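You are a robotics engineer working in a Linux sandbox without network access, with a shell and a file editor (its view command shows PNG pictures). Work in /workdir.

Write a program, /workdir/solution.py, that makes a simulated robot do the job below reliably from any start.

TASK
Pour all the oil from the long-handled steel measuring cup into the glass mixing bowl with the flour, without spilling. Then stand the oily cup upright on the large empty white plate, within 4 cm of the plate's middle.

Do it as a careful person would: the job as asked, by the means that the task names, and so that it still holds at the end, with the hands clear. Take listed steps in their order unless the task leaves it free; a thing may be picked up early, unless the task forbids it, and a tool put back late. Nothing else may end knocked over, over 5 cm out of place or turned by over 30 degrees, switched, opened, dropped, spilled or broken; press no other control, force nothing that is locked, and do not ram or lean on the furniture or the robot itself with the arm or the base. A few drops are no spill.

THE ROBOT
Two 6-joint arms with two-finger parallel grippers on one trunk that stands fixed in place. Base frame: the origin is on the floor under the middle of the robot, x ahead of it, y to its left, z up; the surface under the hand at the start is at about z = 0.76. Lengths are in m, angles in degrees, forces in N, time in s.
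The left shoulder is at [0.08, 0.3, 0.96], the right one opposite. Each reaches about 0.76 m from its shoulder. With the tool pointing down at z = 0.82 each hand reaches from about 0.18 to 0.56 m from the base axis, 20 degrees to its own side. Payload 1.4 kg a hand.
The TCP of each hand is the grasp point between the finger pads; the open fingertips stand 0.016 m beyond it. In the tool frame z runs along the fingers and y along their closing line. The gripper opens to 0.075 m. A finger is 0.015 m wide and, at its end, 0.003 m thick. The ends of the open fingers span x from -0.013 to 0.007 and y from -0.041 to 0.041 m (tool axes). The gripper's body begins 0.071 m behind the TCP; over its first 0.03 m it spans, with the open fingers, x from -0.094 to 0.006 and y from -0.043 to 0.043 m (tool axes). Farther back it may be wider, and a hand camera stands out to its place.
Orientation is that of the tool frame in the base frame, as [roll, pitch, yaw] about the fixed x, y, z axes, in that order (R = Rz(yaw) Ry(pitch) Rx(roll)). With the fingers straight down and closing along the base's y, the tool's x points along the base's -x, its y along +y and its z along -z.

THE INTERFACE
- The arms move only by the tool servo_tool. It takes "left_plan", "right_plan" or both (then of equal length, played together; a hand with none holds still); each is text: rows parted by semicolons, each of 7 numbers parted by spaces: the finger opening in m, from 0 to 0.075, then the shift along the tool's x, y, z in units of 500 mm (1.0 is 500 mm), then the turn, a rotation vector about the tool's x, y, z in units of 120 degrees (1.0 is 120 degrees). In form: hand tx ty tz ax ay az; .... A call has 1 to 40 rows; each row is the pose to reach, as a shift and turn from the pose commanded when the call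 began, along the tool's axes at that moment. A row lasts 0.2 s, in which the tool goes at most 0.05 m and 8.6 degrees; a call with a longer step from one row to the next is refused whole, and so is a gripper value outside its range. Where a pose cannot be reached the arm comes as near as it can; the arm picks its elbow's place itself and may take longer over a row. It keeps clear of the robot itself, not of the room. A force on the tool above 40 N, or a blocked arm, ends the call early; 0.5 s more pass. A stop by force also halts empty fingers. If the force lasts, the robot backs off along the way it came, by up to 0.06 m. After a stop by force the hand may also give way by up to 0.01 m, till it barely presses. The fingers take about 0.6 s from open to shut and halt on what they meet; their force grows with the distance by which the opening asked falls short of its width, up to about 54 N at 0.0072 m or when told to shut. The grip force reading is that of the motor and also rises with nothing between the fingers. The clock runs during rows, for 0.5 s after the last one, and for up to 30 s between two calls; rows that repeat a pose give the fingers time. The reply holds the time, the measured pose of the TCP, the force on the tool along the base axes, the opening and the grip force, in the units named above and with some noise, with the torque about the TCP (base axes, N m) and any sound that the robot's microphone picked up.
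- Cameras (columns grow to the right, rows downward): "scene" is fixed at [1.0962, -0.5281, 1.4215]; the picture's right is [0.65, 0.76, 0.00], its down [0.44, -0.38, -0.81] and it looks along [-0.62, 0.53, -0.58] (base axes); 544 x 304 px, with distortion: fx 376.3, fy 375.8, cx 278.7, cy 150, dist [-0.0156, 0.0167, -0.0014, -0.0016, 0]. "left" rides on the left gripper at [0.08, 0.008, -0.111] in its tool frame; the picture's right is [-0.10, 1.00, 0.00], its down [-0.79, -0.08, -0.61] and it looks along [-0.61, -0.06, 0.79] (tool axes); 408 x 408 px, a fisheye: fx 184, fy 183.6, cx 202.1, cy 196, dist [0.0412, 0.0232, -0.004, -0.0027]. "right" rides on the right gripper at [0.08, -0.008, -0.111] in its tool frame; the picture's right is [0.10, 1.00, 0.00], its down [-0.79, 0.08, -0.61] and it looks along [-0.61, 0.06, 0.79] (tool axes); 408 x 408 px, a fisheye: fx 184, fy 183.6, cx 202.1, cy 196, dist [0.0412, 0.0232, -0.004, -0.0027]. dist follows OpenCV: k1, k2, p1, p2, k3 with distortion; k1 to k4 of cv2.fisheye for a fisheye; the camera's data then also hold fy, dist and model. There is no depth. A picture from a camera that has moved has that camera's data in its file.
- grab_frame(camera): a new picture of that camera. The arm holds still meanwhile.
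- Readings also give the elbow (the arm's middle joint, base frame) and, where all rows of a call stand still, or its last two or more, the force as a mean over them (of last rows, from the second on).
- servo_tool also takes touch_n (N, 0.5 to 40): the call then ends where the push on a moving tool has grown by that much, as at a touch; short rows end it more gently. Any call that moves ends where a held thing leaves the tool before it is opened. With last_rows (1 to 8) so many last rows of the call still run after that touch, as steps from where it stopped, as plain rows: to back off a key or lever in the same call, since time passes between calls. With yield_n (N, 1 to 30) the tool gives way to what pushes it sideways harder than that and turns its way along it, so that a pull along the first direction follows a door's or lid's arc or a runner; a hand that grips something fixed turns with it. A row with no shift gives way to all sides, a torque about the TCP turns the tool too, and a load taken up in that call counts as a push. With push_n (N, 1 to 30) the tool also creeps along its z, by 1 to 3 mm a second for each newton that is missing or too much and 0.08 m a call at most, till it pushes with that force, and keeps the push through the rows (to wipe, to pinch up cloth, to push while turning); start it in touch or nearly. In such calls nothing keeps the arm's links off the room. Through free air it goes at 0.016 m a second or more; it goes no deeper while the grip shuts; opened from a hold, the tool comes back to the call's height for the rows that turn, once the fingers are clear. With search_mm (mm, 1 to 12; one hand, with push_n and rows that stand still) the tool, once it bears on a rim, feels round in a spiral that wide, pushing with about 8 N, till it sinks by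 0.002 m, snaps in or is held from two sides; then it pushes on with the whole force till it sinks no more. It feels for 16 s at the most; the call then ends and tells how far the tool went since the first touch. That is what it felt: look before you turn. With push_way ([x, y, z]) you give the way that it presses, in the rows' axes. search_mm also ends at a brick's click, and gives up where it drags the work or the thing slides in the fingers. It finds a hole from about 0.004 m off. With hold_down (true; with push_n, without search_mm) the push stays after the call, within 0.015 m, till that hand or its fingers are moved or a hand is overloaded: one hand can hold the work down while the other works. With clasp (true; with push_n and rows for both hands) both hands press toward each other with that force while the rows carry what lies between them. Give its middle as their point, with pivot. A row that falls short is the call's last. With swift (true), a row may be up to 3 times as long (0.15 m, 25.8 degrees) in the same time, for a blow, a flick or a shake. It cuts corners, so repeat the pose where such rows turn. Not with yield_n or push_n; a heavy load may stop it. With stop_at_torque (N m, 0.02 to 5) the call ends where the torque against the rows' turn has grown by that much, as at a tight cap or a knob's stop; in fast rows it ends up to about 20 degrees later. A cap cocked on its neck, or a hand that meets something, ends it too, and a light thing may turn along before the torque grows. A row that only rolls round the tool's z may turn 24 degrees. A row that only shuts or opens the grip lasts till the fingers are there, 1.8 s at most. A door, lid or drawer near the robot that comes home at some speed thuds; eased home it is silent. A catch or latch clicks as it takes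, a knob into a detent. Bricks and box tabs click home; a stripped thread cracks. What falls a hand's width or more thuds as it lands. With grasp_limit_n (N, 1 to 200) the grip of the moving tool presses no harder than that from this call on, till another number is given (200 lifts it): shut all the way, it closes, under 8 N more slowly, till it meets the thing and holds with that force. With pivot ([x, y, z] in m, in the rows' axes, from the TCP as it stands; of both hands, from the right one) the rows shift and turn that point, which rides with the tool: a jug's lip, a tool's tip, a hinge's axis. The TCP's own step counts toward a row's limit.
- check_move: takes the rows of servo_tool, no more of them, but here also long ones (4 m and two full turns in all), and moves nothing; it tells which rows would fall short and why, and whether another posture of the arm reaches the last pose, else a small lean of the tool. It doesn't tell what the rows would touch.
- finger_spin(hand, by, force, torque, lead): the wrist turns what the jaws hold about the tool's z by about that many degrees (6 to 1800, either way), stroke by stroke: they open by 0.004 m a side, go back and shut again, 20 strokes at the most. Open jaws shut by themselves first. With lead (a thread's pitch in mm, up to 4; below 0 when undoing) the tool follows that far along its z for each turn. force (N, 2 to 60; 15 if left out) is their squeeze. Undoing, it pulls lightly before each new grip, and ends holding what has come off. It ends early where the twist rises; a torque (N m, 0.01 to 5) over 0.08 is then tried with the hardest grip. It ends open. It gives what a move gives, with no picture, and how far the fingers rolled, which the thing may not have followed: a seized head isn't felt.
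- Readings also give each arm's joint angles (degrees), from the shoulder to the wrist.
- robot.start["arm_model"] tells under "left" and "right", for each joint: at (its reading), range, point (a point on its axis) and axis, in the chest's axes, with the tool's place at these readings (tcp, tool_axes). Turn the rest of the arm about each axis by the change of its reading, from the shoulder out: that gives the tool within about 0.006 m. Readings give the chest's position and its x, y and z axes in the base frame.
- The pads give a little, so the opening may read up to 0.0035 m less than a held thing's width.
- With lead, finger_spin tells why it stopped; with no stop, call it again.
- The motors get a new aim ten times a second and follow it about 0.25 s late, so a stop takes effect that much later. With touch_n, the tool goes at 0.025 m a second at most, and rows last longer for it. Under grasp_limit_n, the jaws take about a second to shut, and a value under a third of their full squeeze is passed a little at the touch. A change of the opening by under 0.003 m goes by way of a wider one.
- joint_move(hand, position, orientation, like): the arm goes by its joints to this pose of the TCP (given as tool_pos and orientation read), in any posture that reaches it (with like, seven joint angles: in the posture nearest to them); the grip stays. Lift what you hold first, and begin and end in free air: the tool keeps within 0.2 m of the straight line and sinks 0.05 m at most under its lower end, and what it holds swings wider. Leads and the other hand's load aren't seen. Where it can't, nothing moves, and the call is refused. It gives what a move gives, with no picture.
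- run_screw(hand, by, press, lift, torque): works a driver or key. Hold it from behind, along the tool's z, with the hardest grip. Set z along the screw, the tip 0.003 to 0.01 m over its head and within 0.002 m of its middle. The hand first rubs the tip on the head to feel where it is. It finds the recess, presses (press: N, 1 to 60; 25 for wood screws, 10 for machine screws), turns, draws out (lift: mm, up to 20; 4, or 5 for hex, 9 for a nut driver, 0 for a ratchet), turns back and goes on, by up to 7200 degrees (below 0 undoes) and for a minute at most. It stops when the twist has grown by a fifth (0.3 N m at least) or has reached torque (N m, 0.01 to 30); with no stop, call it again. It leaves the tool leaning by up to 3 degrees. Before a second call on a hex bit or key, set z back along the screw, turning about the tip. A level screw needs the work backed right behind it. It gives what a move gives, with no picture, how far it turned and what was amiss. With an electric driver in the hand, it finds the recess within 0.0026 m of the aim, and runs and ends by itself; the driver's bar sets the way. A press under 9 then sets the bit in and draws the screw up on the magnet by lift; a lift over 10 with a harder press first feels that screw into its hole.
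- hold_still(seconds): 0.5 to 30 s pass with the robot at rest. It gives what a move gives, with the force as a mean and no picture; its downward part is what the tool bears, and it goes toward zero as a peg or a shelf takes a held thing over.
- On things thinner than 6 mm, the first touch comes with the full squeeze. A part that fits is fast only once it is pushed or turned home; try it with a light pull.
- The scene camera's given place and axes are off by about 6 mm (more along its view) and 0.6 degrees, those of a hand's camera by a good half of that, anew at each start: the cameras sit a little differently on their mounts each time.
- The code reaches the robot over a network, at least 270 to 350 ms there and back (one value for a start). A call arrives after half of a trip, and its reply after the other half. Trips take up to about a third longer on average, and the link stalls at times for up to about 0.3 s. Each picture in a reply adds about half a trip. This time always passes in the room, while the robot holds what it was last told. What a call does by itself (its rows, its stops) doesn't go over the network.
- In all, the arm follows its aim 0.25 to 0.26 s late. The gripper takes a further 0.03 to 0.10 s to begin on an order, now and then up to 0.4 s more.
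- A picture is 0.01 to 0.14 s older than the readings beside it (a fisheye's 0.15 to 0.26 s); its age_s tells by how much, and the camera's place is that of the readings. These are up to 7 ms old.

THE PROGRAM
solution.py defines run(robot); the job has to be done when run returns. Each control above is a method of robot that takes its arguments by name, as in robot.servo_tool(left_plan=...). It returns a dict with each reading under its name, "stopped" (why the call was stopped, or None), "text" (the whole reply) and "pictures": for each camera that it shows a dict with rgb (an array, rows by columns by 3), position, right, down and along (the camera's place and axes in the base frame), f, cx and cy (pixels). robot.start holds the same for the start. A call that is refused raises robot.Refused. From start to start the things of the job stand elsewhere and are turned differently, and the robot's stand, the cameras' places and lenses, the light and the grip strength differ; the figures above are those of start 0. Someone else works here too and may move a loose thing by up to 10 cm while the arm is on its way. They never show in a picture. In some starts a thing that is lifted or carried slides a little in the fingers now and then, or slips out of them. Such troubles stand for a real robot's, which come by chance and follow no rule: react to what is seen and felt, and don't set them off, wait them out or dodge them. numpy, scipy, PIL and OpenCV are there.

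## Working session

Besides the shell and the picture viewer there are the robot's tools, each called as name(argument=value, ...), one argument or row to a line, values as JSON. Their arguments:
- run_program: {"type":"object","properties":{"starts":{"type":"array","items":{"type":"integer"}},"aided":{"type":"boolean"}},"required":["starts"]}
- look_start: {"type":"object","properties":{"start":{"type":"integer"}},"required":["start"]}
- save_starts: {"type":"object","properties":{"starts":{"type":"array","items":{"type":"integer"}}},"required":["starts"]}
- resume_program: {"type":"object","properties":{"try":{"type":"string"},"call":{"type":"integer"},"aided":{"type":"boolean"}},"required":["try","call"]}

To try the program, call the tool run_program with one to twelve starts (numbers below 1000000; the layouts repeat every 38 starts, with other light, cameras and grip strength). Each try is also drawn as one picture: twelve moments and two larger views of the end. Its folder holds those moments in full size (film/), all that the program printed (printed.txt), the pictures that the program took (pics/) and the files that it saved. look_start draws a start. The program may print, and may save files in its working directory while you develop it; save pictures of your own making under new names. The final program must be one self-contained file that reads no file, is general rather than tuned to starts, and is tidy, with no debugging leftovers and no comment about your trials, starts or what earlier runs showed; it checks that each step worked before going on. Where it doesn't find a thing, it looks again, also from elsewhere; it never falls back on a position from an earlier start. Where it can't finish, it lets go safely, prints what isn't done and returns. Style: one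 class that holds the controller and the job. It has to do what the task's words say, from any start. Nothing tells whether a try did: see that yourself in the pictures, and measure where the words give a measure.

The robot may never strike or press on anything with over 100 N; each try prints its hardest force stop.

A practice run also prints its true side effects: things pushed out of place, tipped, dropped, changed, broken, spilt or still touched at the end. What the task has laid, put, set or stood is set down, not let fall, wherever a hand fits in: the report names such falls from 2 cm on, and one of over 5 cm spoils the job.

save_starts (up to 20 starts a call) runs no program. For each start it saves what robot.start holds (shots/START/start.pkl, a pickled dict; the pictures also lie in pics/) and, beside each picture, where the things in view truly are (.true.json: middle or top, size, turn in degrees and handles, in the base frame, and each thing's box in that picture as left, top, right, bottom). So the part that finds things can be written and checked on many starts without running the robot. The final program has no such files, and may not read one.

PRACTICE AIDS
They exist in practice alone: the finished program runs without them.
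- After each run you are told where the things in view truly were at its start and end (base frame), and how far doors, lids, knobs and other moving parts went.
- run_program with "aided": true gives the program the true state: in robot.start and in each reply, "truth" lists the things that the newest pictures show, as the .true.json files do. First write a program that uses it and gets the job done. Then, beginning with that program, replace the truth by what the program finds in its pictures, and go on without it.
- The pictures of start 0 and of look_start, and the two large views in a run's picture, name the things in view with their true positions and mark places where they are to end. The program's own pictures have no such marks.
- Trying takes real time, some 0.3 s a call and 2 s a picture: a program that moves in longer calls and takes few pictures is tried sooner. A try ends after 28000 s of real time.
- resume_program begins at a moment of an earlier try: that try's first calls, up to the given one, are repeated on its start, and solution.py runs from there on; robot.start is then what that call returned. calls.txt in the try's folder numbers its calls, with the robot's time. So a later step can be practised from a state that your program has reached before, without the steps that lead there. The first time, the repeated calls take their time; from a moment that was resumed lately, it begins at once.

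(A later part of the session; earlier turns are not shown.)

```bash
cd /workdir; cat dev/p_head.py dev/p_job.py
```

```text
"""Pour the oil from the steel measuring cup into the mixing bowl, then stand the cup on the white plate."""
import itertools

import cv2
import numpy as np
from scipy import ndimage, optimize, signal
from scipy.spatial.transform import Rotation

UP = np.array([0.0, 0.0, 1.0])
TABLE = 0.76

# The things of the job (m). The cup's frame lies in the middle of its mouth, x along the handle.
CUP_RADIUS, CUP_FOOT_RADIUS, CUP_HEIGHT = 0.038, 0.035, 0.052
HANDLE_END, HANDLE_WIDTH = 0.126, 0.017
RIM = TABLE + CUP_HEIGHT
PLATE_RADIUS, PLATE_TOP, PLATE_FLOOR = 0.099, TABLE + 0.019, TABLE + 0.006
BOWL_RADIUS, BOWL_TOP = 0.101, TABLE + 0.09
FLOUR_RADIUS, FLOUR_LEVEL = 0.06, TABLE + 0.024
DISH_RADIUS, DISH_TOP = 0.084, TABLE + 0.031
BOTTLE_RADIUS, BOTTLE_TOP = 0.043, TABLE + 0.222


def turn(axis, degrees):
    """Rotation matrix (or a stack of them) about the x, y or z axis."""
    angle = np.radians(np.asarray(degrees, float))
    i, j = {"x": (1, 2), "y": (2, 0), "z": (0, 1)}[axis]
    matrix = np.tile(np.eye(3), angle.shape + (1, 1))
    matrix[..., i, i] = matrix[..., j, j] = np.cos(angle)
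    matrix[..., j, i] = np.sin(angle)
    matrix[..., i, j] = -np.sin(angle)
    return matrix


def frame(position, rotation=np.eye(3)):
    """Homogeneous transform (or a stack of them)."""
    position, rotation = np.asarray(position, float), np.asarray(rotation, float)
    pose = np.tile(np.eye(4), np.broadcast_shapes(position.shape[:-1], rotation.shape[:-2]) + (1, 1))
    pose[..., :3, :3], pose[..., :3, 3] = rotation, position
    return pose


def place(pose, points):
    """Points of a frame, given in its parent."""
    return points @ np.swapaxes(pose[..., :3, :3], -1, -2) + pose[..., None, :3, 3]


def heading(degrees):
    return turn("z", degrees)[..., 0]


def bearing(vector):
    return np.degrees(np.arctan2(vector[..., 1], vector[..., 0]))


def wrap(degrees):
    return (degrees + 180.0) % 360.0 - 180.0


def apart(first, second):
    """Distance and angle (degrees) between poses."""
    cosine = (np.sum(first[..., :3, :3] * second[..., :3, :3], (-2, -1)) - 1) / 2
    return np.linalg.norm(first[..., :3, 3] - second[..., :3, 3], axis=-1), np.degrees(np.arccos(np.clip(cosine, -1, 1)))


# ---------------------------------------------------------------- the job

# For each thing: how it is found, the least score that counts, and the room it takes (radius, top).
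THINGS = {"plate": (plate_score, 0.45, PLATE_RADIUS, PLATE_TOP), "bowl": (flour_score, 0.55, BOWL_RADIUS, BOWL_TOP),
          "dish": (dish_score, 0.2, DISH_RADIUS, DISH_TOP), "bottle": (cap_score, 0.35, BOTTLE_RADIUS, BOTTLE_TOP)}
PARKED = {"left": frame([0.33, 0.42, 1.08], aim(20, 30)), "right": frame([0.33, -0.42, 1.08], aim(-20, 30))}
LOOKOUTS = {"left": frame([0.45, 0.2, 1.08], aim(-20, 32)), "right": frame([0.45, -0.2, 1.08], aim(20, 32))}
OPEN = 0.042
MOST_STEPS, MOST_POURS = 24, 3


class Job:
    """Moves the arms, keeps track of the things on the table and works through the task."""

    def __init__(self, robot):
        self.robot = robot
        self.reading = robot.start
        self.opening = {side: OPEN for side in SIDES}
        self.command = {side: self.read_joints(side) for side in SIDES}
        self.droop = {side: np.zeros(6) for side in SIDES}      # what each joint's command must add for its load
        self.offsets = {side: np.zeros(6) for side in SIDES}    # how far each joint truly lies from its reading
        self.stopped = None                                     # the arm that was stopped and has yet to recover
        self.scene, self.scene_shift = None, np.zeros(3)        # the shift brings that camera into line with the hand
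        self.things = {}
        self.cup = None                                         # its pose where it stands or last stood
        self.side = self.grip = None                            # the hand that holds it, and that hand's pose on it
        self.full, self.pours = True, 0

    # ---- moving

    def read_pose(self, side):
        angles = self.reading[f"{side}_orientation"]
        return frame(self.reading[f"{side}_tool_pos"], Rotation.from_euler("xyz", angles, degrees=True).as_matrix())

    def read_joints(self, side):
        return joints_for(side, self.read_pose(side))[0]

    def pose(self, side):
        """The tool's true pose, as far as it is known."""
        return arm_at(side, self.read_joints(side) + self.offsets[side])[0]

    def play(self, side, poses):
        """One call of the arm. The rows lead the poses by the joints' lag and droop, and keep within their range."""
        wanted, before = joints_for(side, poses)[0] - self.offsets[side], self.read_joints(side)
        lead, commands = self.command[side] - before - self.droop[side], []
        for joints, step in zip(wanted, np.diff(wanted, axis=0, prepend=[before])):
            lead = np.clip(lead + 3 * step, -JOINT_LAG, JOINT_LAG)
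            commands.append(np.clip(joints + lead + self.droop[side], JOINT_LOW, JOINT_HIGH))
        steps = np.linalg.inv(arm_at(side, self.command[side])[0]) @ arm_at(side, np.array(commands))[0]
        rows = np.column_stack([np.full(len(steps), self.opening[side]), steps[:, :3, 3] / 0.5,
                                Rotation.from_matrix(steps[:, :3, :3]).as_rotvec(degrees=True) / 120])
        plan = "; ".join(" ".join(f"{number:.5f}" for number in row) for row in rows)
        self.reading = self.robot.servo_tool(**{f"{side}_plan": plan})
        if self.reading["stopped"] or "out of reach" in self.reading["text"]:
            self.command[side] = self.read_joints(side)
        else:
            self.command[side] = commands[-1]
            self.droop[side] += 0.7 * (commands[-1] - lead - self.read_joints(side) - self.droop[side])
        if self.reading["stopped"]:
            self.stopped = side
            raise InterruptedError(f"The {side} arm was stopped: {self.reading['stopped']}")

    def follow(self, side, path, speed, legs=1):
        """Go along a path at up to this speed (m/s), in legs that each start and end gently."""
        def duration(curve):
            samples = curve(np.linspace(0, 1, 21))
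            distance, degrees = apart(samples[:-1], samples[1:])
            return 20 * 1.5 * max(distance.max(), degrees.max() / 170) / speed

        for first, last in itertools.pairwise(np.linspace(0, 1, max(legs, int(duration(path) / 7) + 1) + 1)):
            off = np.linalg.inv(path(np.array([first]))[0]) @ self.pose(side)

            def leg(shares):
                return path(first + shares * (last - first)) @ line(off, np.eye(4))(shares)

            shares = np.linspace(0, 1, int(np.clip(np.ceil(duration(leg) / 0.2), 2, 39)) + 1)[1:]
            self.play(side, leg(np.append(shares ** 2 * (3 - 2 * shares), 1.0)))

    def settle(self, side, goal, within):
        """Work the soft joints up to a pose close by. Returns the distance that is left."""
        for _ in range(4):
            distance, degrees = apart(self.pose(side), goal)
            if distance < within and degrees < 500 * within:
                break
            self.follow(side, line(self.pose(side), goal), 0.06)
        return apart(self.pose(side), goal)[0]

    def go(self, side, goal, speed, within):
        self.follow(side, line(self.pose(side), goal), speed)
        return self.settle(side, goal, within)

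    def travel(self, side, goal, within):
        """Swing to a pose, clear of everything."""
        grip = self.grip if side == self.side else None
        path = best_sweep(side, self.pose(side), goal, self.posts(), grip)
        if path is None:
            raise RuntimeError(f"the {side} arm has no clear way")
        self.follow(side, path, 0.2 if grip is None else 0.1 if self.full else 0.14)
        self.settle(side, goal, within)

    def set_fingers(self, side, opening):
        self.opening[side] = opening
        self.play(side, np.array([self.pose(side)] * 5))

    def rise(self, side):
        """Lift the hand above everything on the table; it leans forward so that its camera goes straight up."""
        hand, leaning = shifted(self.pose(side), 0.05 * UP), aim(0, 35)
        self.follow(side, line(self.pose(side), hand), 0.1)
        above = at_height(hand[:3, 3] + (hand[:3, :3] - leaning) @ HAND_CAMERA, PARKED[side][2, 3])
        self.follow(side, line(hand, frame(above, leaning)), 0.2)

    def park(self):
        """Take the empty hands out of the cameras' way."""
        for side in SIDES:
            if apart(self.pose(side), PARKED[side])[0] > 0.05:
                self.travel(side, PARKED[side], 0.03)

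    # ---- seeing

    def posts(self):
        return [(*xy, *THINGS[name][2:]) for name, xy in self.things.items()]

    def held_cup(self):
        return self.pose(self.side) @ np.linalg.inv(self.grip)

    def look(self, camera):
        """A new picture, with the camera's place corrected, its colours balanced and the arms masked."""
        picture = dict(self.robot.grab_frame(camera=camera)["pictures"][camera])
        fix = self.pose(camera) @ np.linalg.inv(self.read_pose(camera)) if camera in SIDES else frame(self.scene_shift)
        picture["position"] = place(fix, np.array([picture["position"]]))[0]
        for axis in ("right", "down", "along"):
            picture[axis] = fix[:3, :3] @ picture[axis]
        picture.update(colours=balanced(picture), hidden=np.zeros(picture["rgb"].shape[:2], np.uint8))
        for side in SIDES:
            middles, radii = link_balls(side, self.read_joints(side), 8)
            picture = masked(picture, np.column_stack([middles, radii + 0.01]))
            picture = masked(picture, moved_balls(self.pose(side), HAND_BALLS))
        return picture

    def find_things(self, picture):
        """The places of the things that a picture shows. With the cup in hand they are sought near their last places."""
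        known = {}
        if self.grip is not None:
            picture, known = masked(picture, moved_balls(self.held_cup(), CUP_COVER)), self.things
        places = {name: peak(score(picture), least, known.get(name)) for name, (score, least, *_) in THINGS.items()}
        return {name: xy for name, xy in places.items() if xy is not None}

    def find_cup(self, picture):
        """Pose of the cup if it is seen standing on the table or on the plate, else None."""
        rim = RIM
        xy = peak(mouth_score(picture, rim), 0.45)
        if xy is not None and "plate" in self.things and np.linalg.norm(xy - self.things["plate"]) < PLATE_RADIUS:
            rim = PLATE_FLOOR + CUP_HEIGHT
            xy = peak(mouth_score(picture, rim), 0.4, xy)
        if xy is None:
            return None
        score = handle_score(picture, standing(xy, 0.0, rim))
        if self.cup is not None and np.linalg.norm(xy - self.cup[:2, 3]) < 0.04:
            score += favouring(self.cup, 0.15)
        return standing(xy, YAWS[np.argmax(score)], rim)

    def find_mouth(self, cup):
        """The middle of the cup's mouth if the scene picture shows it near this pose, else None."""
        xy = peak(mouth_score(self.scene, cup[2, 3]), 0.4, cup[:2, 3], 0.035)
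        return None if xy is None else at_height(xy, cup[2, 3])

    def survey(self):
        """Look over the table and note where the things are. Returns the names of those that were seen."""
        self.scene = self.look("scene")
        found = self.find_things(self.scene)
        self.things.update(found)
        return set(found)

    def search(self):
        """Find the cup and the things, first with the scene camera; for what that misses, the hands look too."""
        for _ in range(2):
            self.park()
            seen = self.survey()
            cup = self.find_cup(self.scene)
            for side in SIDES:
                if cup is not None and {"bowl", "plate"} <= seen and (self.cup is not None or seen == set(THINGS)):
                    break
                self.travel(side, LOOKOUTS[side], 0.03)
                picture = self.look(side)
                self.park()
                found = self.find_things(picture)
                shifts = [self.things[name] - found[name] for name in seen & set(found)]
                shift = np.median(shifts, 0) if shifts else np.zeros(2)
                self.things.update({name: xy + shift for name, xy in found.items() if name not in seen})
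                seen |= set(found)
                if cup is None:
                    cup = self.find_cup(dict(picture, position=picture["position"] + at_height(shift, 0.0)))
            missing = ["cup"] * (cup is None) + sorted({"plate", "bowl" if self.full else "plate"} - seen)
            if not missing:
                self.cup = cup
                return
        raise RuntimeError(f"the {' and the '.join(missing)} could not be found")

    def has_stayed(self, name):
        """Whether a thing is seen where it was. If no camera sees it, the cup is set down to free the view."""
        before = self.things[name]
        if name not in self.survey():
            found = self.find_things(self.look(self.side))
            if name not in found:
                self.set_aside()
                return False
            self.things[name] = found[name]
        return np.linalg.norm(self.things[name] - before) < 0.025

    def check_oil(self, cup):
        """After a pour, note whether the scene picture still shows oil in the cup."""
        middle = self.find_mouth(cup)
        if self.pours and middle is not None:
            self.full = oil_share(self.scene, middle) > 0.1

    def sight_cup(self, side, grip):
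        """Come down toward a grip and fix the cup in the hand's camera on the way. True if the views agree.

        The cup stands level at a known height, so the views also show how far the arm's joints are off.
        """
        first, offsets, views, votes = self.cup, self.offsets[side], [], favouring(self.cup, 0.08)
        for lift in SIGHT_LIFTS:
            self.go(side, raised(side, self.cup @ grip, lift), 0.08, 0.015)
            off, askew = (0.006, 1.5) if views else (0.015, 3.0)
            picture = self.look(side)
            seen, match = fit_cup(picture, self.cup, off, askew)
            votes += handle_score(picture, seen) / len(SIGHT_LIFTS)
            if match > 0.52 and apart(seen, self.cup)[0] < 3.5 * off:
                views.append((self.read_joints(side), np.linalg.inv(self.pose(side)) @ seen))
                self.offsets[side], self.cup, misfit = reconcile(side, views, offsets, first)
        yaw = YAWS[np.argmax(votes)] if votes.max() > 0.36 else bearing(self.cup[:3, 0])
        if len(views) < 2 or misfit > 2.0 or abs(wrap(yaw - bearing(self.cup[:3, 0]))) > 10:
            self.offsets[side], self.cup = offsets, standing(first[:2, 3], yaw, first[2, 3])
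            return False
        shift = self.cup[:3, 3] - first[:3, 3]
        self.scene_shift = self.scene_shift + shift
        self.things = {name: xy + shift[:2] for name, xy in self.things.items()}
        return True

    # ---- planning

    def to_pour(self):
        return self.full and self.pours < MOST_POURS

    def prospects(self):
        """For each hand and tilt of the handle grip, the ease of the rest of the job, or else of its next step."""
        posts, grips = self.posts(), handle_grip(TILTS)
        stand = np.array([[best_stand(side, grip, self.things["plate"], posts)[0] for grip in grips] for side in SIDES])
        if not self.to_pour():
            return dict(zip(SIDES, stand))
        pour = np.array([[best_pour(side, grip, self.things["bowl"], posts)[0] for grip in grips] for side in SIDES])
        both = np.minimum(pour, stand)
        return dict(zip(SIDES, both if both.max() > 0.1 else pour))

    def resting_places(self, cup):
        """Poses on bare cloth round the cup's present place, and what each is worth for taking it up again.

        They lie between the things that stand on the table, and so well within its edges.
        """
        posts, prospects = self.posts(), self.prospects()
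        spots = GRID[::10, ::10][clutter(masked(self.scene, moved_balls(cup, CUP_COVER)))[::10, ::10] < 0.1]
        discs = np.array([(*self.cup[:2, 3], 0.02)] + [(x, y, radius - CUP_FOOT_RADIUS) for x, y, radius, _ in posts])
        spots = spots[among(spots, discs) & (gap(at_height(spots, TABLE)[:, None], CUP_RADIUS + 0.025, posts) > 0)]
        if not len(spots):
            raise RuntimeError("there is no free place to set the cup down")
        distances = np.linalg.norm(spots - cup[:2, 3], axis=1)
        spots = spots[distances < distances.min() + 0.125]
        targets = standing(spots[:, None], np.arange(-180, 180, 10.0))
        value = np.max([handle_ease(side, targets, posts, prospects[side]).max(-1) for side in SIDES], 0)
        value = np.where(value > 0.1, np.minimum(value, 0.6), value / 5 - 0.2)
        distance, degrees = apart(cup, targets)
        worth = ndimage.uniform_filter1d(value, 3, mode="wrap") - 1.5 * distance - degrees / 600
        return targets.reshape(-1, 4, 4), worth.ravel()

    def choose_grip(self):
        """(hand, grip): by the handle if the job can go on from there, else so as to move the cup to where it can."""
        posts, prospects = self.posts(), self.prospects()
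        values = np.array([handle_ease(side, self.cup, posts, prospects[side]) for side in SIDES])
        hand, tilt = np.unravel_index(np.argmax(values), values.shape)
        if values.max() > 0.1:
            return SIDES[hand], handle_grip(TILTS[tilt])
        targets, worth = self.resting_places(self.cup)
        shifts = {side: best_shift(side, shift_grips(side, self.cup, posts), targets, worth, posts) for side in SIDES}
        side = max(SIDES, key=lambda name: shifts[name][0])
        if shifts[side][1] is None:
            raise RuntimeError("neither hand can reach the cup")
        return side, shifts[side][1]

    # ---- the steps

    def pinches(self, side, grip):
        """Whether the fingers have halted at the width of the handle or of the wall."""
        low, high = (0.013, 0.021) if by_handle(grip) else (0.0025, 0.013)
        return low < self.reading[f"{side}_opening"] < high

    def take(self, side, grip):
        """Come down on the cup, pinch it and lift it. Where anything is amiss, the hand backs off instead."""
        self.travel(side, raised(side, self.cup @ grip, SIGHT_LIFTS[0]), 0.03)
        self.survey()
        cup = self.find_cup(self.scene)
        if cup is not None and apart(cup, self.cup)[0] > 0.03:
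            return
        if not self.sight_cup(side, grip) or ease(side, self.cup @ grip, self.posts()) < -0.15:
            return
        tool = self.cup @ grip
        self.go(side, raised(side, tool, 0.03), 0.06, 0.004)
        if self.go(side, tool, 0.04, 0.003) < 0.007:
            self.set_fingers(side, 0.0)
        if not self.pinches(side, grip):
            return self.let_go(side)
        self.side, self.grip = side, np.linalg.inv(self.cup) @ self.pose(side)
        self.go(side, raised(side, tool, CARRY_LIFT), 0.04, 0.008)

    def let_go(self, side):
        """Open the fingers and take the hand up off the cup."""
        if side == self.side:
            self.cup = levelled(self.held_cup())
            self.side = self.grip = None
        self.droop[side] = np.zeros(6)
        self.set_fingers(side, OPEN)
        self.go(side, raised(side, self.pose(side), SIGHT_LIFTS[-1]), 0.08, 0.02)

    def lower(self, target):
        """Let the cup down in small steps until the hand no longer follows because the cup stands."""
        side, tool = self.side, target @ self.grip
        self.go(side, raised(side, tool, 0.025), 0.04, 0.004)
        shortfall = 0.0
        for _ in range(16):
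            before = self.pose(side)[2, 3]
            step = frame(at_height(tool[:3, 3], before - 0.005), tool[:3, :3])
            self.follow(side, line(self.pose(side), step), 0.03)
            after = self.pose(side)[2, 3]
            shortfall = max(0.0, shortfall + 0.003 - (before - after))
            if shortfall > (0.004 if after < tool[2, 3] + 0.01 else 0.012) or after < tool[2, 3] - 0.015:
                break

    def set_down(self, target):
        self.travel(self.side, raised(self.side, target @ self.grip, CARRY_LIFT), 0.01)
        self.lower(target)
        self.let_go(self.side)

    def set_aside(self):
        """Stand the cup on the table where a hand can go on with it."""
        target = best_shift(self.side, [(1.0, self.grip)], *self.resting_places(self.held_cup()), self.posts())[2]
        self.set_down(self.cup if target is None else target)

    def pour(self):
        """Carry the cup over the bowl and, once the bowl is seen to be still there, empty it."""
        side, grip = self.side, self.grip
        for lift in (0.02, 0.0):
            value, way = best_pour(side, grip, self.things["bowl"], self.posts())
            if value < -0.1:
                return self.set_aside()
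            ready = pouring(self.things["bowl"], way, np.zeros(1))[0] @ grip
            self.travel(side, raised(side, ready, lift), 0.01)
            if lift and not self.has_stayed("bowl"):
                return

        def rolling(first, last):
            return lambda shares: pouring(self.things["bowl"], way, first + shares * (last - first)) @ grip

        self.follow(side, rolling(0, 0.3), 0.09, 2)
        self.settle(side, rolling(0, 0.3)(np.ones(1))[0], 0.006)
        self.follow(side, rolling(0.3, 1), 0.06, 4)
        self.reading = self.robot.hold_still(seconds=4.0)
        overturned = self.held_cup()[2, 2] < -0.15 and self.pinches(side, grip)
        self.follow(side, rolling(1, 0), 0.12, 3)
        self.full, self.pours = not overturned, self.pours + 1
        self.go(side, raised(side, ready, 0.02), 0.08, 0.01)

    def set_on_plate(self):
        """Carry the cup over the plate and, once the plate is seen to be still there, stand it in its middle."""
        side, plate = self.side, self.things["plate"]
        value, target = best_stand(side, self.grip, plate, self.posts())
        if value < -0.1:
            return self.set_aside()
        self.travel(side, raised(side, target @ self.grip, 0.06), 0.01)
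        if not self.has_stayed("plate"):
            return
        self.check_oil(self.held_cup())
        if self.to_pour():
            return
        target = shifted(target, at_height(self.things["plate"] - plate, 0.0))
        for tries_left in (2, 1, 0):
            self.lower(target)
            self.scene = self.look("scene")
            middle = self.find_mouth(target)
            if middle is None or np.linalg.norm(middle - target[:3, 3]) < 0.008 or not tries_left:
                break
            self.grip = np.linalg.inv(frame(middle, self.held_cup()[:3, :3])) @ self.pose(side)
            self.go(side, raised(side, self.pose(side), 0.022), 0.04, 0.008)
        self.let_go(side)

    def on_plate(self):
        """Whether both the cup's body and its middle, counting the handle, are near the middle of the plate."""
        ends = place(self.cup, np.array([[0, 0, 0], [(HANDLE_END - CUP_RADIUS) / 2, 0, 0]]))
        return np.linalg.norm(ends[:, :2] - self.things["plate"], axis=1).max() < 0.035

    def recover(self):
        """After a stop: bring the cup level and up if it is still held, else open the hand and lift it."""
        side, self.stopped = self.stopped, None
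        if side == self.side and self.pinches(side, self.grip):
            self.go(side, raised(side, levelled(self.held_cup()) @ self.grip, 0.03), 0.08, 0.01)
        else:
            self.let_go(side)

    def advance(self):
        """Do the next step that the state of things calls for. True once the job is seen to be done."""
        if self.stopped:
            self.recover()
        elif self.grip is None:
            self.search()
            self.check_oil(self.cup)
            if not self.to_pour() and self.on_plate():
                return True
            self.take(*self.choose_grip())
        elif not self.pinches(self.side, self.grip):
            self.let_go(self.side)
        else:
            self.survey()
            if not by_handle(self.grip):
                self.set_aside()
            elif self.to_pour():
                self.pour()
            else:
                self.set_on_plate()
        return False

    def work(self):
        for side in SIDES:
            self.rise(side)
        for _ in range(MOST_STEPS):
            try:
                if self.advance():
                    return
            except InterruptedError as stop:
                print(stop)
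        raise RuntimeError("it took too many attempts")

    def give_up(self):
        """Put the cup back where it stood and take the hands away."""
        if self.stopped:
            self.recover()
        if self.grip is not None:
            self.set_down(self.cup)
        self.park()

    def run(self):
        troubles = (RuntimeError, InterruptedError, self.robot.Refused)
        try:
            self.work()
            print("The cup stands on the plate;", "oil may be left in it." if self.full else "its oil is in the bowl.")
        except troubles as trouble:
            undone = "the oil is not poured and the cup" if self.full else "the oil is poured, but the cup"
            print(f"Not done: {undone} does not stand in the middle of the plate ({trouble}).")
            try:
                self.give_up()
            except troubles as further:
                print(f"The hands could not be taken clear ({further}).")


def run(robot):
    Job(robot).run()
```

```bash
cd /workdir; cat dev/p_plan.py dev/p_arm.py
```

```text
# ---------------------------------------------------------------- ways to hold, pour and set down

# A grip is the tool's pose in the frame of the cup that it holds.
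DIP = 12.0
RIM_PINCHES = ((34, 0), (42, 0), (50, 0), (56, 0), (61, 0), (58, 0.008), (62, 0.008))     # tilt, how far short
POUR_HEIGHT, POUR_ROLL = BOWL_TOP + 0.085, 108.0
SIGHT_LIFTS, CARRY_LIFT = (0.16, 0.125, 0.09), 0.045
PAST_MIDDLE = 0.021


def handle_grip(hand, aside):
    """The handle lies flat between the pads, with the hand's camera to the left (hand 1) or to the right (-1).

    The level tool comes from the handle's end, or from so many degrees aside.
    """
    return frame([0.08, 0.0, -0.001], aim(180.0 - hand * aside, 90.0) @ turn("z", 90.0 * hand))


HANDLE_GRIPS = np.array([handle_grip(hand, aside) for hand in (-1, 1) for aside in (0, 20, 40, 65, 90, 115)])


def rim_grip(yaw, hand, tilt, short):
    """The fingers pinch the wall, to the tool's left (hand 1) or right (-1) of the cup's middle.

    A pinch that stops short, with the fingertips, reaches a cup that stands farther off.
    """
    beside = (CUP_RADIUS - 0.003) * heading(yaw + 90.0 * hand)
    return frame(beside + (0.001 - short) * heading(yaw) - (0.009 - 0.4 * short) * UP, aim(yaw, tilt))


def roll_of(tool):
    """1 or -1 where the fingers close upright, as on the handle; 0 where they close level."""
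    return np.round(tool[..., 2, 1])


def seated(grip):
    """The open hand's pose at the standing cup: at the handle it dips, so that its body clears the table."""
    return grip @ frame(np.zeros(3), turn("x", DIP * roll_of(grip)))


def backed_off(tool):
    """The pose from which the hand slides onto the handle, and to which it withdraws before it rises."""
    return shifted(tool, -0.075 * np.abs(roll_of(tool))[..., None] * heading(bearing(tool[..., :3, 2])))


def standing(xy, yaw, rim=RIM):
    """Pose of the upright cup."""
    return frame(at_height(xy, rim), turn("z", yaw))


def levelled(cup):
    """The pose into which a leaning cup settles when it is let go on the lowest point of its foot."""
    foot = cup[:3, 3] - CUP_HEIGHT * cup[:3, 2]
    return standing(foot, bearing(cup[:3, 0]), foot[2] - CUP_FOOT_RADIUS * np.hypot(*cup[:2, 2]) + CUP_HEIGHT)


def touching(cup, grip):
    """The tool's pose at which the held cup comes to touch the place where it is to stand."""
    tool = cup @ seated(grip)
    return shifted(tool, cup[:3, 3] - levelled(tool @ np.linalg.inv(grip))[:3, 3])


def among(spots, discs):
    """Which spots lie within the convex hull of discs (x, y, radius)."""
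    ways = heading(np.arange(0, 360, 15))[:, :2].T
    return np.all(spots @ ways <= (discs[:, :2] @ ways + discs[:, 2:]).max(0), -1)


def pick_ease(side, cups, grips, posts, lift=SIGHT_LIFTS[0]):
    """Ease of coming to standing cups in these grips, or of leaving them, by way of a pose so far above."""
    tool = cups @ seated(grips)
    return np.min([ease(side, pose, posts) for pose in (tool, backed_off(tool), raised(side, tool, lift))], 0)


def pouring(bowl, grip, ways, shares):
    """Tool poses along a pour, which rolls the hand, camera downward, with the cup's lip over the bowl.

    A way is (bearing of the hand from the cup, its swing while it rolls, offset along, offset across).
    """
    yaw, swing, along, across = np.moveaxis(np.asarray(ways)[..., None, :], -1, 0)
    offset = along[..., None] * heading(yaw) + (across + 0.012 * roll_of(grip))[..., None] * heading(yaw + 90)
    rotation = turn("z", yaw + swing * (shares - 0.5)) @ turn("x", roll_of(grip) * POUR_ROLL * shares)
    return frame(at_height(bowl, POUR_HEIGHT) + offset, rotation @ turn("z", -bearing(-grip[:3, 2]))) @ grip


def best_pour(side, grip, bowl, posts):
    """(ease, way) of the best way to pour."""
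    homeward = bearing(BASE[side][:2] - bowl)
    ways = np.array(list(itertools.product(homeward + np.arange(-40, 41, 10), (-20, 0, 20),
                                           (-0.015, 0.0, 0.015, 0.03), (-0.018, 0.0, 0.018))))
    values = ease(side, pouring(bowl, grip, ways, np.linspace(0, 1, 4)), posts, grip).min(1)
    best = np.argmax(np.minimum(values, 0.8) - np.sum((ways[:, 1:] / [100, 0.05, 0.05]) ** 2, 1))
    return values[best], ways[best]


def best_stand(side, grip, plate, posts):
    """(ease, cup pose) of the best way to stand the cup on the plate, with cup and handle astride its middle."""
    aside = np.arange(-70, 71, 10)
    yaws = bearing(BASE[side][:2] - plate) + aside - bearing(-grip[:3, 2])
    cups = standing(plate - PAST_MIDDLE * heading(yaws)[:, :2], yaws, PLATE_FLOOR + CUP_HEIGHT)
    values = pick_ease(side, cups, grip, posts, 0.08)
    best = np.argmax(values - np.abs(aside) / 600)
    return values[best], cups[best]


def handle_ease(side, cups, posts, afterwards):
    """For cup poses and each of the handle's grips, the ease of taking it and of what is to follow in that grip."""
    return np.minimum(pick_ease(side, cups[..., None, :, :], HANDLE_GRIPS, posts), afterwards)


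def shift_grips(side, cup, posts):
    """(ease, grip) for the ways in which this hand can take the cup just to move it."""
    outward = bearing(cup[:3, 3] - BASE[side]) - bearing(cup[:3, 0])
    options = [(1.0, grip) for grip in HANDLE_GRIPS]
    for aside, hand, (tilt, short) in itertools.product(range(-70, 71, 10), (-1, 1), RIM_PINCHES):
        grip = rim_grip(outward + aside, hand, tilt, short)
        spans = np.linalg.norm(place(grip, HAND_BALLS[:, :3])[:, None] - HANDLE_BALLS[:, :3], axis=-1)
        if (spans - HAND_BALLS[:, 3:] - HANDLE_BALLS[:, 3]).min() > 0.02:
            options.append((0.25 if short else 1.0, grip))
    values = pick_ease(side, cup, np.array([grip for _, grip in options]), posts)
    return [(min(value, most), grip) for value, (most, grip) in zip(values, options) if value >= 0]


def best_shift(side, grips, targets, worth, posts):
    """(score, grip, target) of the best way to set the cup down at one of the targets, given what each is worth."""
    best = (-np.inf, None, None)
    for taking, grip in grips:
        moving = np.minimum(taking, pick_ease(side, targets, grip, posts, 0.07))
        scores = np.where(moving < 0, -np.inf, worth + np.sqrt(np.clip(moving, 0, 0.5)) + 0.5 * abs(roll_of(grip)))
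        if scores.max() > best[0]:
            best = (scores.max(), grip, targets[np.argmax(scores)])
    return best


# ---------------------------------------------------------------- the arms

SIDES = ("left", "right")
BASE = {"left": np.array([0.06, 0.3, 0.96]), "right": np.array([0.06, -0.3, 0.96])}
SHOULDER_OUT, UPPER_ARM, FOREARM, WRIST = 0.02, 0.264, 0.2522, 0.074
FOREARM_RISE = 13.76
TCP_FROM_WRIST = np.array([0.044, 0.0, 0.1663])
HAND_CAMERA = np.array([0.085, 0.0, -0.117])
FINGERS_AHEAD = np.array([[0.0, 0.0, 1.0], [0.0, 1.0, 0.0], [-1.0, 0.0, 0.0]])
JOINT_LOW = np.array([-120.0, -88.0, -72.0, -88.0, -88.0, -118.0])
JOINT_HIGH = np.array([120.0, 118.0, 85.0, 88.0, 88.0, 118.0])
JOINT_LAG = np.array([0.2, 0.6, 0.3, 0.4, 0.3, 0.25])      # how far friction holds a joint behind its command
JOINT_ERROR = np.array([0.7, 1.3, 1.4, 1.5, 1.4, 2.0])     # how far a joint commonly lies from its reading

# Balls (x, y, z, radius) that cover the hand, in the tool's frame, and the cup, in its own.
HAND_BALLS = np.array([[x, side * y, z, r] for side in (-1, 1) for xs, y, z, r in
                       (((-0.003,), 0.012, 0.008, 0.009), ((-0.006, -0.026), 0.017, -0.022, 0.013),
                        ((-0.016, -0.044, -0.072), 0.026, -0.058, 0.016), ((-0.01, -0.044, -0.078), 0.026, -0.086, 0.018))
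                       for x in xs] + [[-0.044, 0, -0.125, 0.034], [0.035, 0, -0.115, 0.012], [*HAND_CAMERA, 0.017]])
HANDLE_BALLS = np.array([[x, 0, 0, 0.009] for x in np.linspace(0.046, HANDLE_END - 0.007, 6)])
CUP_BALLS = np.vstack([[[*(radius * heading(angle)[:2]), z, 0.002] for angle in range(0, 360, 45) for radius, z in
                        ((CUP_RADIUS, 0.0), (CUP_FOOT_RADIUS, 0.002 - CUP_HEIGHT))], HANDLE_BALLS])
CUP_COVER = np.vstack([[0, 0, -CUP_HEIGHT / 2, 0.05], HANDLE_BALLS + [0, 0, 0, 0.005]])


def moved_balls(pose, balls):
    return np.column_stack([place(pose, balls[:, :3]), balls[:, 3]])


def aim(yaw, tilt):
    """Tool orientation with the fingers leaning from straight down toward a yaw and closing level."""
    return turn("z", yaw) @ turn("y", 90.0 - np.asarray(tilt)) @ FINGERS_AHEAD


def joints_for(side, pose):
    """Joint angles for a tool pose, elbow up, and how much farther (m) the arm could stretch."""
    wrist = pose[..., :3, 3] - pose[..., :3, :3] @ TCP_FROM_WRIST - BASE[side]
    swing = bearing(wrist)
    hand = turn("z", -swing) @ pose[..., :3, :3] @ FINGERS_AHEAD.T
    pitch = np.arctan2(-hand[..., 2, 0], hand[..., 0, 0])
    yaw = np.degrees(np.arcsin(np.clip(hand[..., 1, 0], -1, 1)))
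    roll = np.degrees(np.arctan2(-hand[..., 1, 2], hand[..., 1, 1]))
    out = np.hypot(wrist[..., 0], wrist[..., 1]) - SHOULDER_OUT - WRIST * np.cos(pitch)
    rise = wrist[..., 2] + WRIST * np.sin(pitch)
    span = np.hypot(out, rise)
    at_shoulder = np.arccos(np.clip((UPPER_ARM ** 2 + span ** 2 - FOREARM ** 2) / (2 * UPPER_ARM * span), -1, 1))
    at_elbow = np.arccos(np.clip((UPPER_ARM ** 2 + FOREARM ** 2 - span ** 2) / (2 * UPPER_ARM * FOREARM), -1, 1))
    shoulder = 90 - np.degrees(np.arctan2(rise, out) + at_shoulder)
    elbow = 90 + FOREARM_RISE - np.degrees(at_elbow)
    joints = np.stack([swing, shoulder, elbow, np.degrees(pitch) - shoulder - elbow, yaw, roll], -1)
    return joints, UPPER_ARM + FOREARM - span


def arm_at(side, joints):
    """Tool pose at these joint angles, and the places of the shoulder, the elbow and the two wrist joints."""
    swing, shoulder, elbow, pitch, yaw, roll = np.moveaxis(joints, -1, 0)
    plane = turn("z", swing)
    points = [BASE[side] + SHOULDER_OUT * plane[..., 0]]
    for length, dip in ((UPPER_ARM, shoulder - 90), (FOREARM, shoulder + elbow - FOREARM_RISE),
                        (WRIST, shoulder + elbow + pitch)):
        points.append(points[-1] + length * (plane @ turn("y", dip))[..., 0])
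    rotation = plane @ turn("y", shoulder + elbow + pitch) @ turn("z", yaw) @ turn("x", roll) @ FINGERS_AHEAD
    return frame(points[-1] + rotation @ TCP_FROM_WRIST, rotation), np.stack(points, -2)


def reconcile(side, views, offsets, cup):
    """(joint offsets, cup pose, misfit) near the given ones that best explain views of the standing cup.

    A view is the joints' readings and the cup's pose in the tool's frame. The misfit is about 1 for sound views.
    """
    joints, in_hand = (np.array(column) for column in zip(*views))

    def estimate(numbers):
        moved = shifted(cup, at_height(0.01 * numbers[6:8], 0.0)) @ frame(np.zeros(3), turn("z", 2.0 * numbers[8]))
        return offsets + JOINT_ERROR * numbers[:6], moved

    def errors(numbers):
        new_offsets, new_cup = estimate(numbers)
        off = np.linalg.inv(new_cup) @ arm_at(side, joints + new_offsets)[0] @ in_hand
        return np.append(off[:, :3, 3] / 0.003, Rotation.from_matrix(off[:, :3, :3]).as_rotvec(degrees=True) / 1.2)

    best = optimize.least_squares(lambda numbers: np.append(numbers, errors(numbers)), np.zeros(9)).x
    return *estimate(best), np.sqrt(np.mean(errors(best) ** 2))


def link_balls(side, joints, per_link):
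    """Middles and radius of balls along the arm's links."""
    points = arm_at(side, joints)[1]
    shares = np.linspace(0, 1, per_link + 1)[1:, None]
    middles = [points[..., k, None, :] * (1 - shares) + points[..., k + 1, None, :] * shares for k in range(3)]
    return np.concatenate(middles, -2), 0.04


def gap(middles, radii, posts):
    """Least distance from balls to upright cylinders (x, y, radius, top)."""
    least = np.inf
    for x, y, radius, top in posts:
        beside, above = np.hypot(middles[..., 0] - x, middles[..., 1] - y) - radius, middles[..., 2] - top
        distance = np.where((beside > 0) & (above > 0), np.hypot(beside, above), np.maximum(beside, above))
        least = np.minimum(least, (distance - radii).min(-1))
    return least


def clearances(side, poses, posts, grip=None):
    """For the table and each post, the room left by the arm, the hand and the cup if it is held in this grip.

    Only a third of the room beside a tall post counts.
    """
    parts = [link_balls(side, joints_for(side, poses)[0], 2), (place(poses, HAND_BALLS[:, :3]), HAND_BALLS[:, 3])]
    if grip is not None:
        parts.append((place(poses @ np.linalg.inv(grip), CUP_BALLS[:, :3]), CUP_BALLS[:, 3]))
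    return np.array([(np.min([gap(*part, [post]) for part in parts], 0) - 0.006) / (3 if post[3] > BOWL_TOP else 1)
                     for post in [(0.0, 0.0, 10.0, TABLE), *posts]])


def reach_ease(side, poses):
    """How comfortably the arm reaches tool poses: under 0 it does not, 1 is ample."""
    joints, spare = joints_for(side, poses)
    travel = np.minimum(joints - JOINT_LOW, JOINT_HIGH - joints).min(-1)
    return np.minimum(np.minimum(spare / 0.04, (travel - 4) / 12), 1.0)


def ease(side, poses, posts, grip=None):
    """How comfortably the arm takes tool poses among the posts, on the same scale."""
    return np.minimum(reach_ease(side, poses), clearances(side, poses, posts, grip).min(0) / 0.02)


def sweep(side, start, goal, lift, pull):
    """A path (as a function of its share, 0 to 1) that swings round the arm's base, bowed up and inward."""
    swings = [bearing(pose[:3, 3] - BASE[side]) for pose in (start, goal)]
    pivots = [frame(BASE[side], turn("z", swing)) for swing in swings]
    straight = line(*(np.linalg.inv(pivot) @ pose for pivot, pose in zip(pivots, (start, goal))))

    def path(shares):
        bow = frame(np.sin(np.pi * shares)[:, None] * [-pull, 0, lift])
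        return frame(BASE[side], turn("z", swings[0] + shares * (swings[1] - swings[0]))) @ bow @ straight(shares)
    return path


def best_sweep(side, start, goal, posts, grip):
    """The least bowed sweep that keeps clear of everything, or None."""
    best, least = None, np.inf
    for bow in itertools.product((0, 0.015, 0.03, 0.06, 0.1, 0.16), (0, 0.03, 0.07, 0.13)):
        path = sweep(side, start, goal, *bow)
        poses = path(np.linspace(0.04, 0.96, 24))
        room, short = clearances(side, poses, posts, grip), np.maximum(-reach_ease(side, poses), 0)
        cost = sum(bow) + 3 * np.sum(np.maximum(1 - room / 0.03, 0) ** 3, 0).mean() + short.mean()
        if cost < least and room[:, 3:].min() > -0.004:
            best, least = path, cost
    return best


def line(start, goal):
    """The straight path between two poses, as a function of its share."""
    twist = Rotation.from_matrix(goal[:3, :3] @ start[:3, :3].T).as_rotvec()

    def path(shares):
        return frame(start[:3, 3] + shares[:, None] * (goal[:3, 3] - start[:3, 3]),
                     Rotation.from_rotvec(shares[:, None] * twist).as_matrix() @ start[:3, :3])
    return path


def shifted(pose, shift):
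    return frame(shift) @ pose


def raised(side, poses, lift):
    """Poses lifted along an arc that starts straight up and bends toward the arm's base."""
    return shifted(poses, lift * UP + 2.5 * lift ** 2 * heading(bearing(BASE[side] - poses[..., :3, 3])))
```

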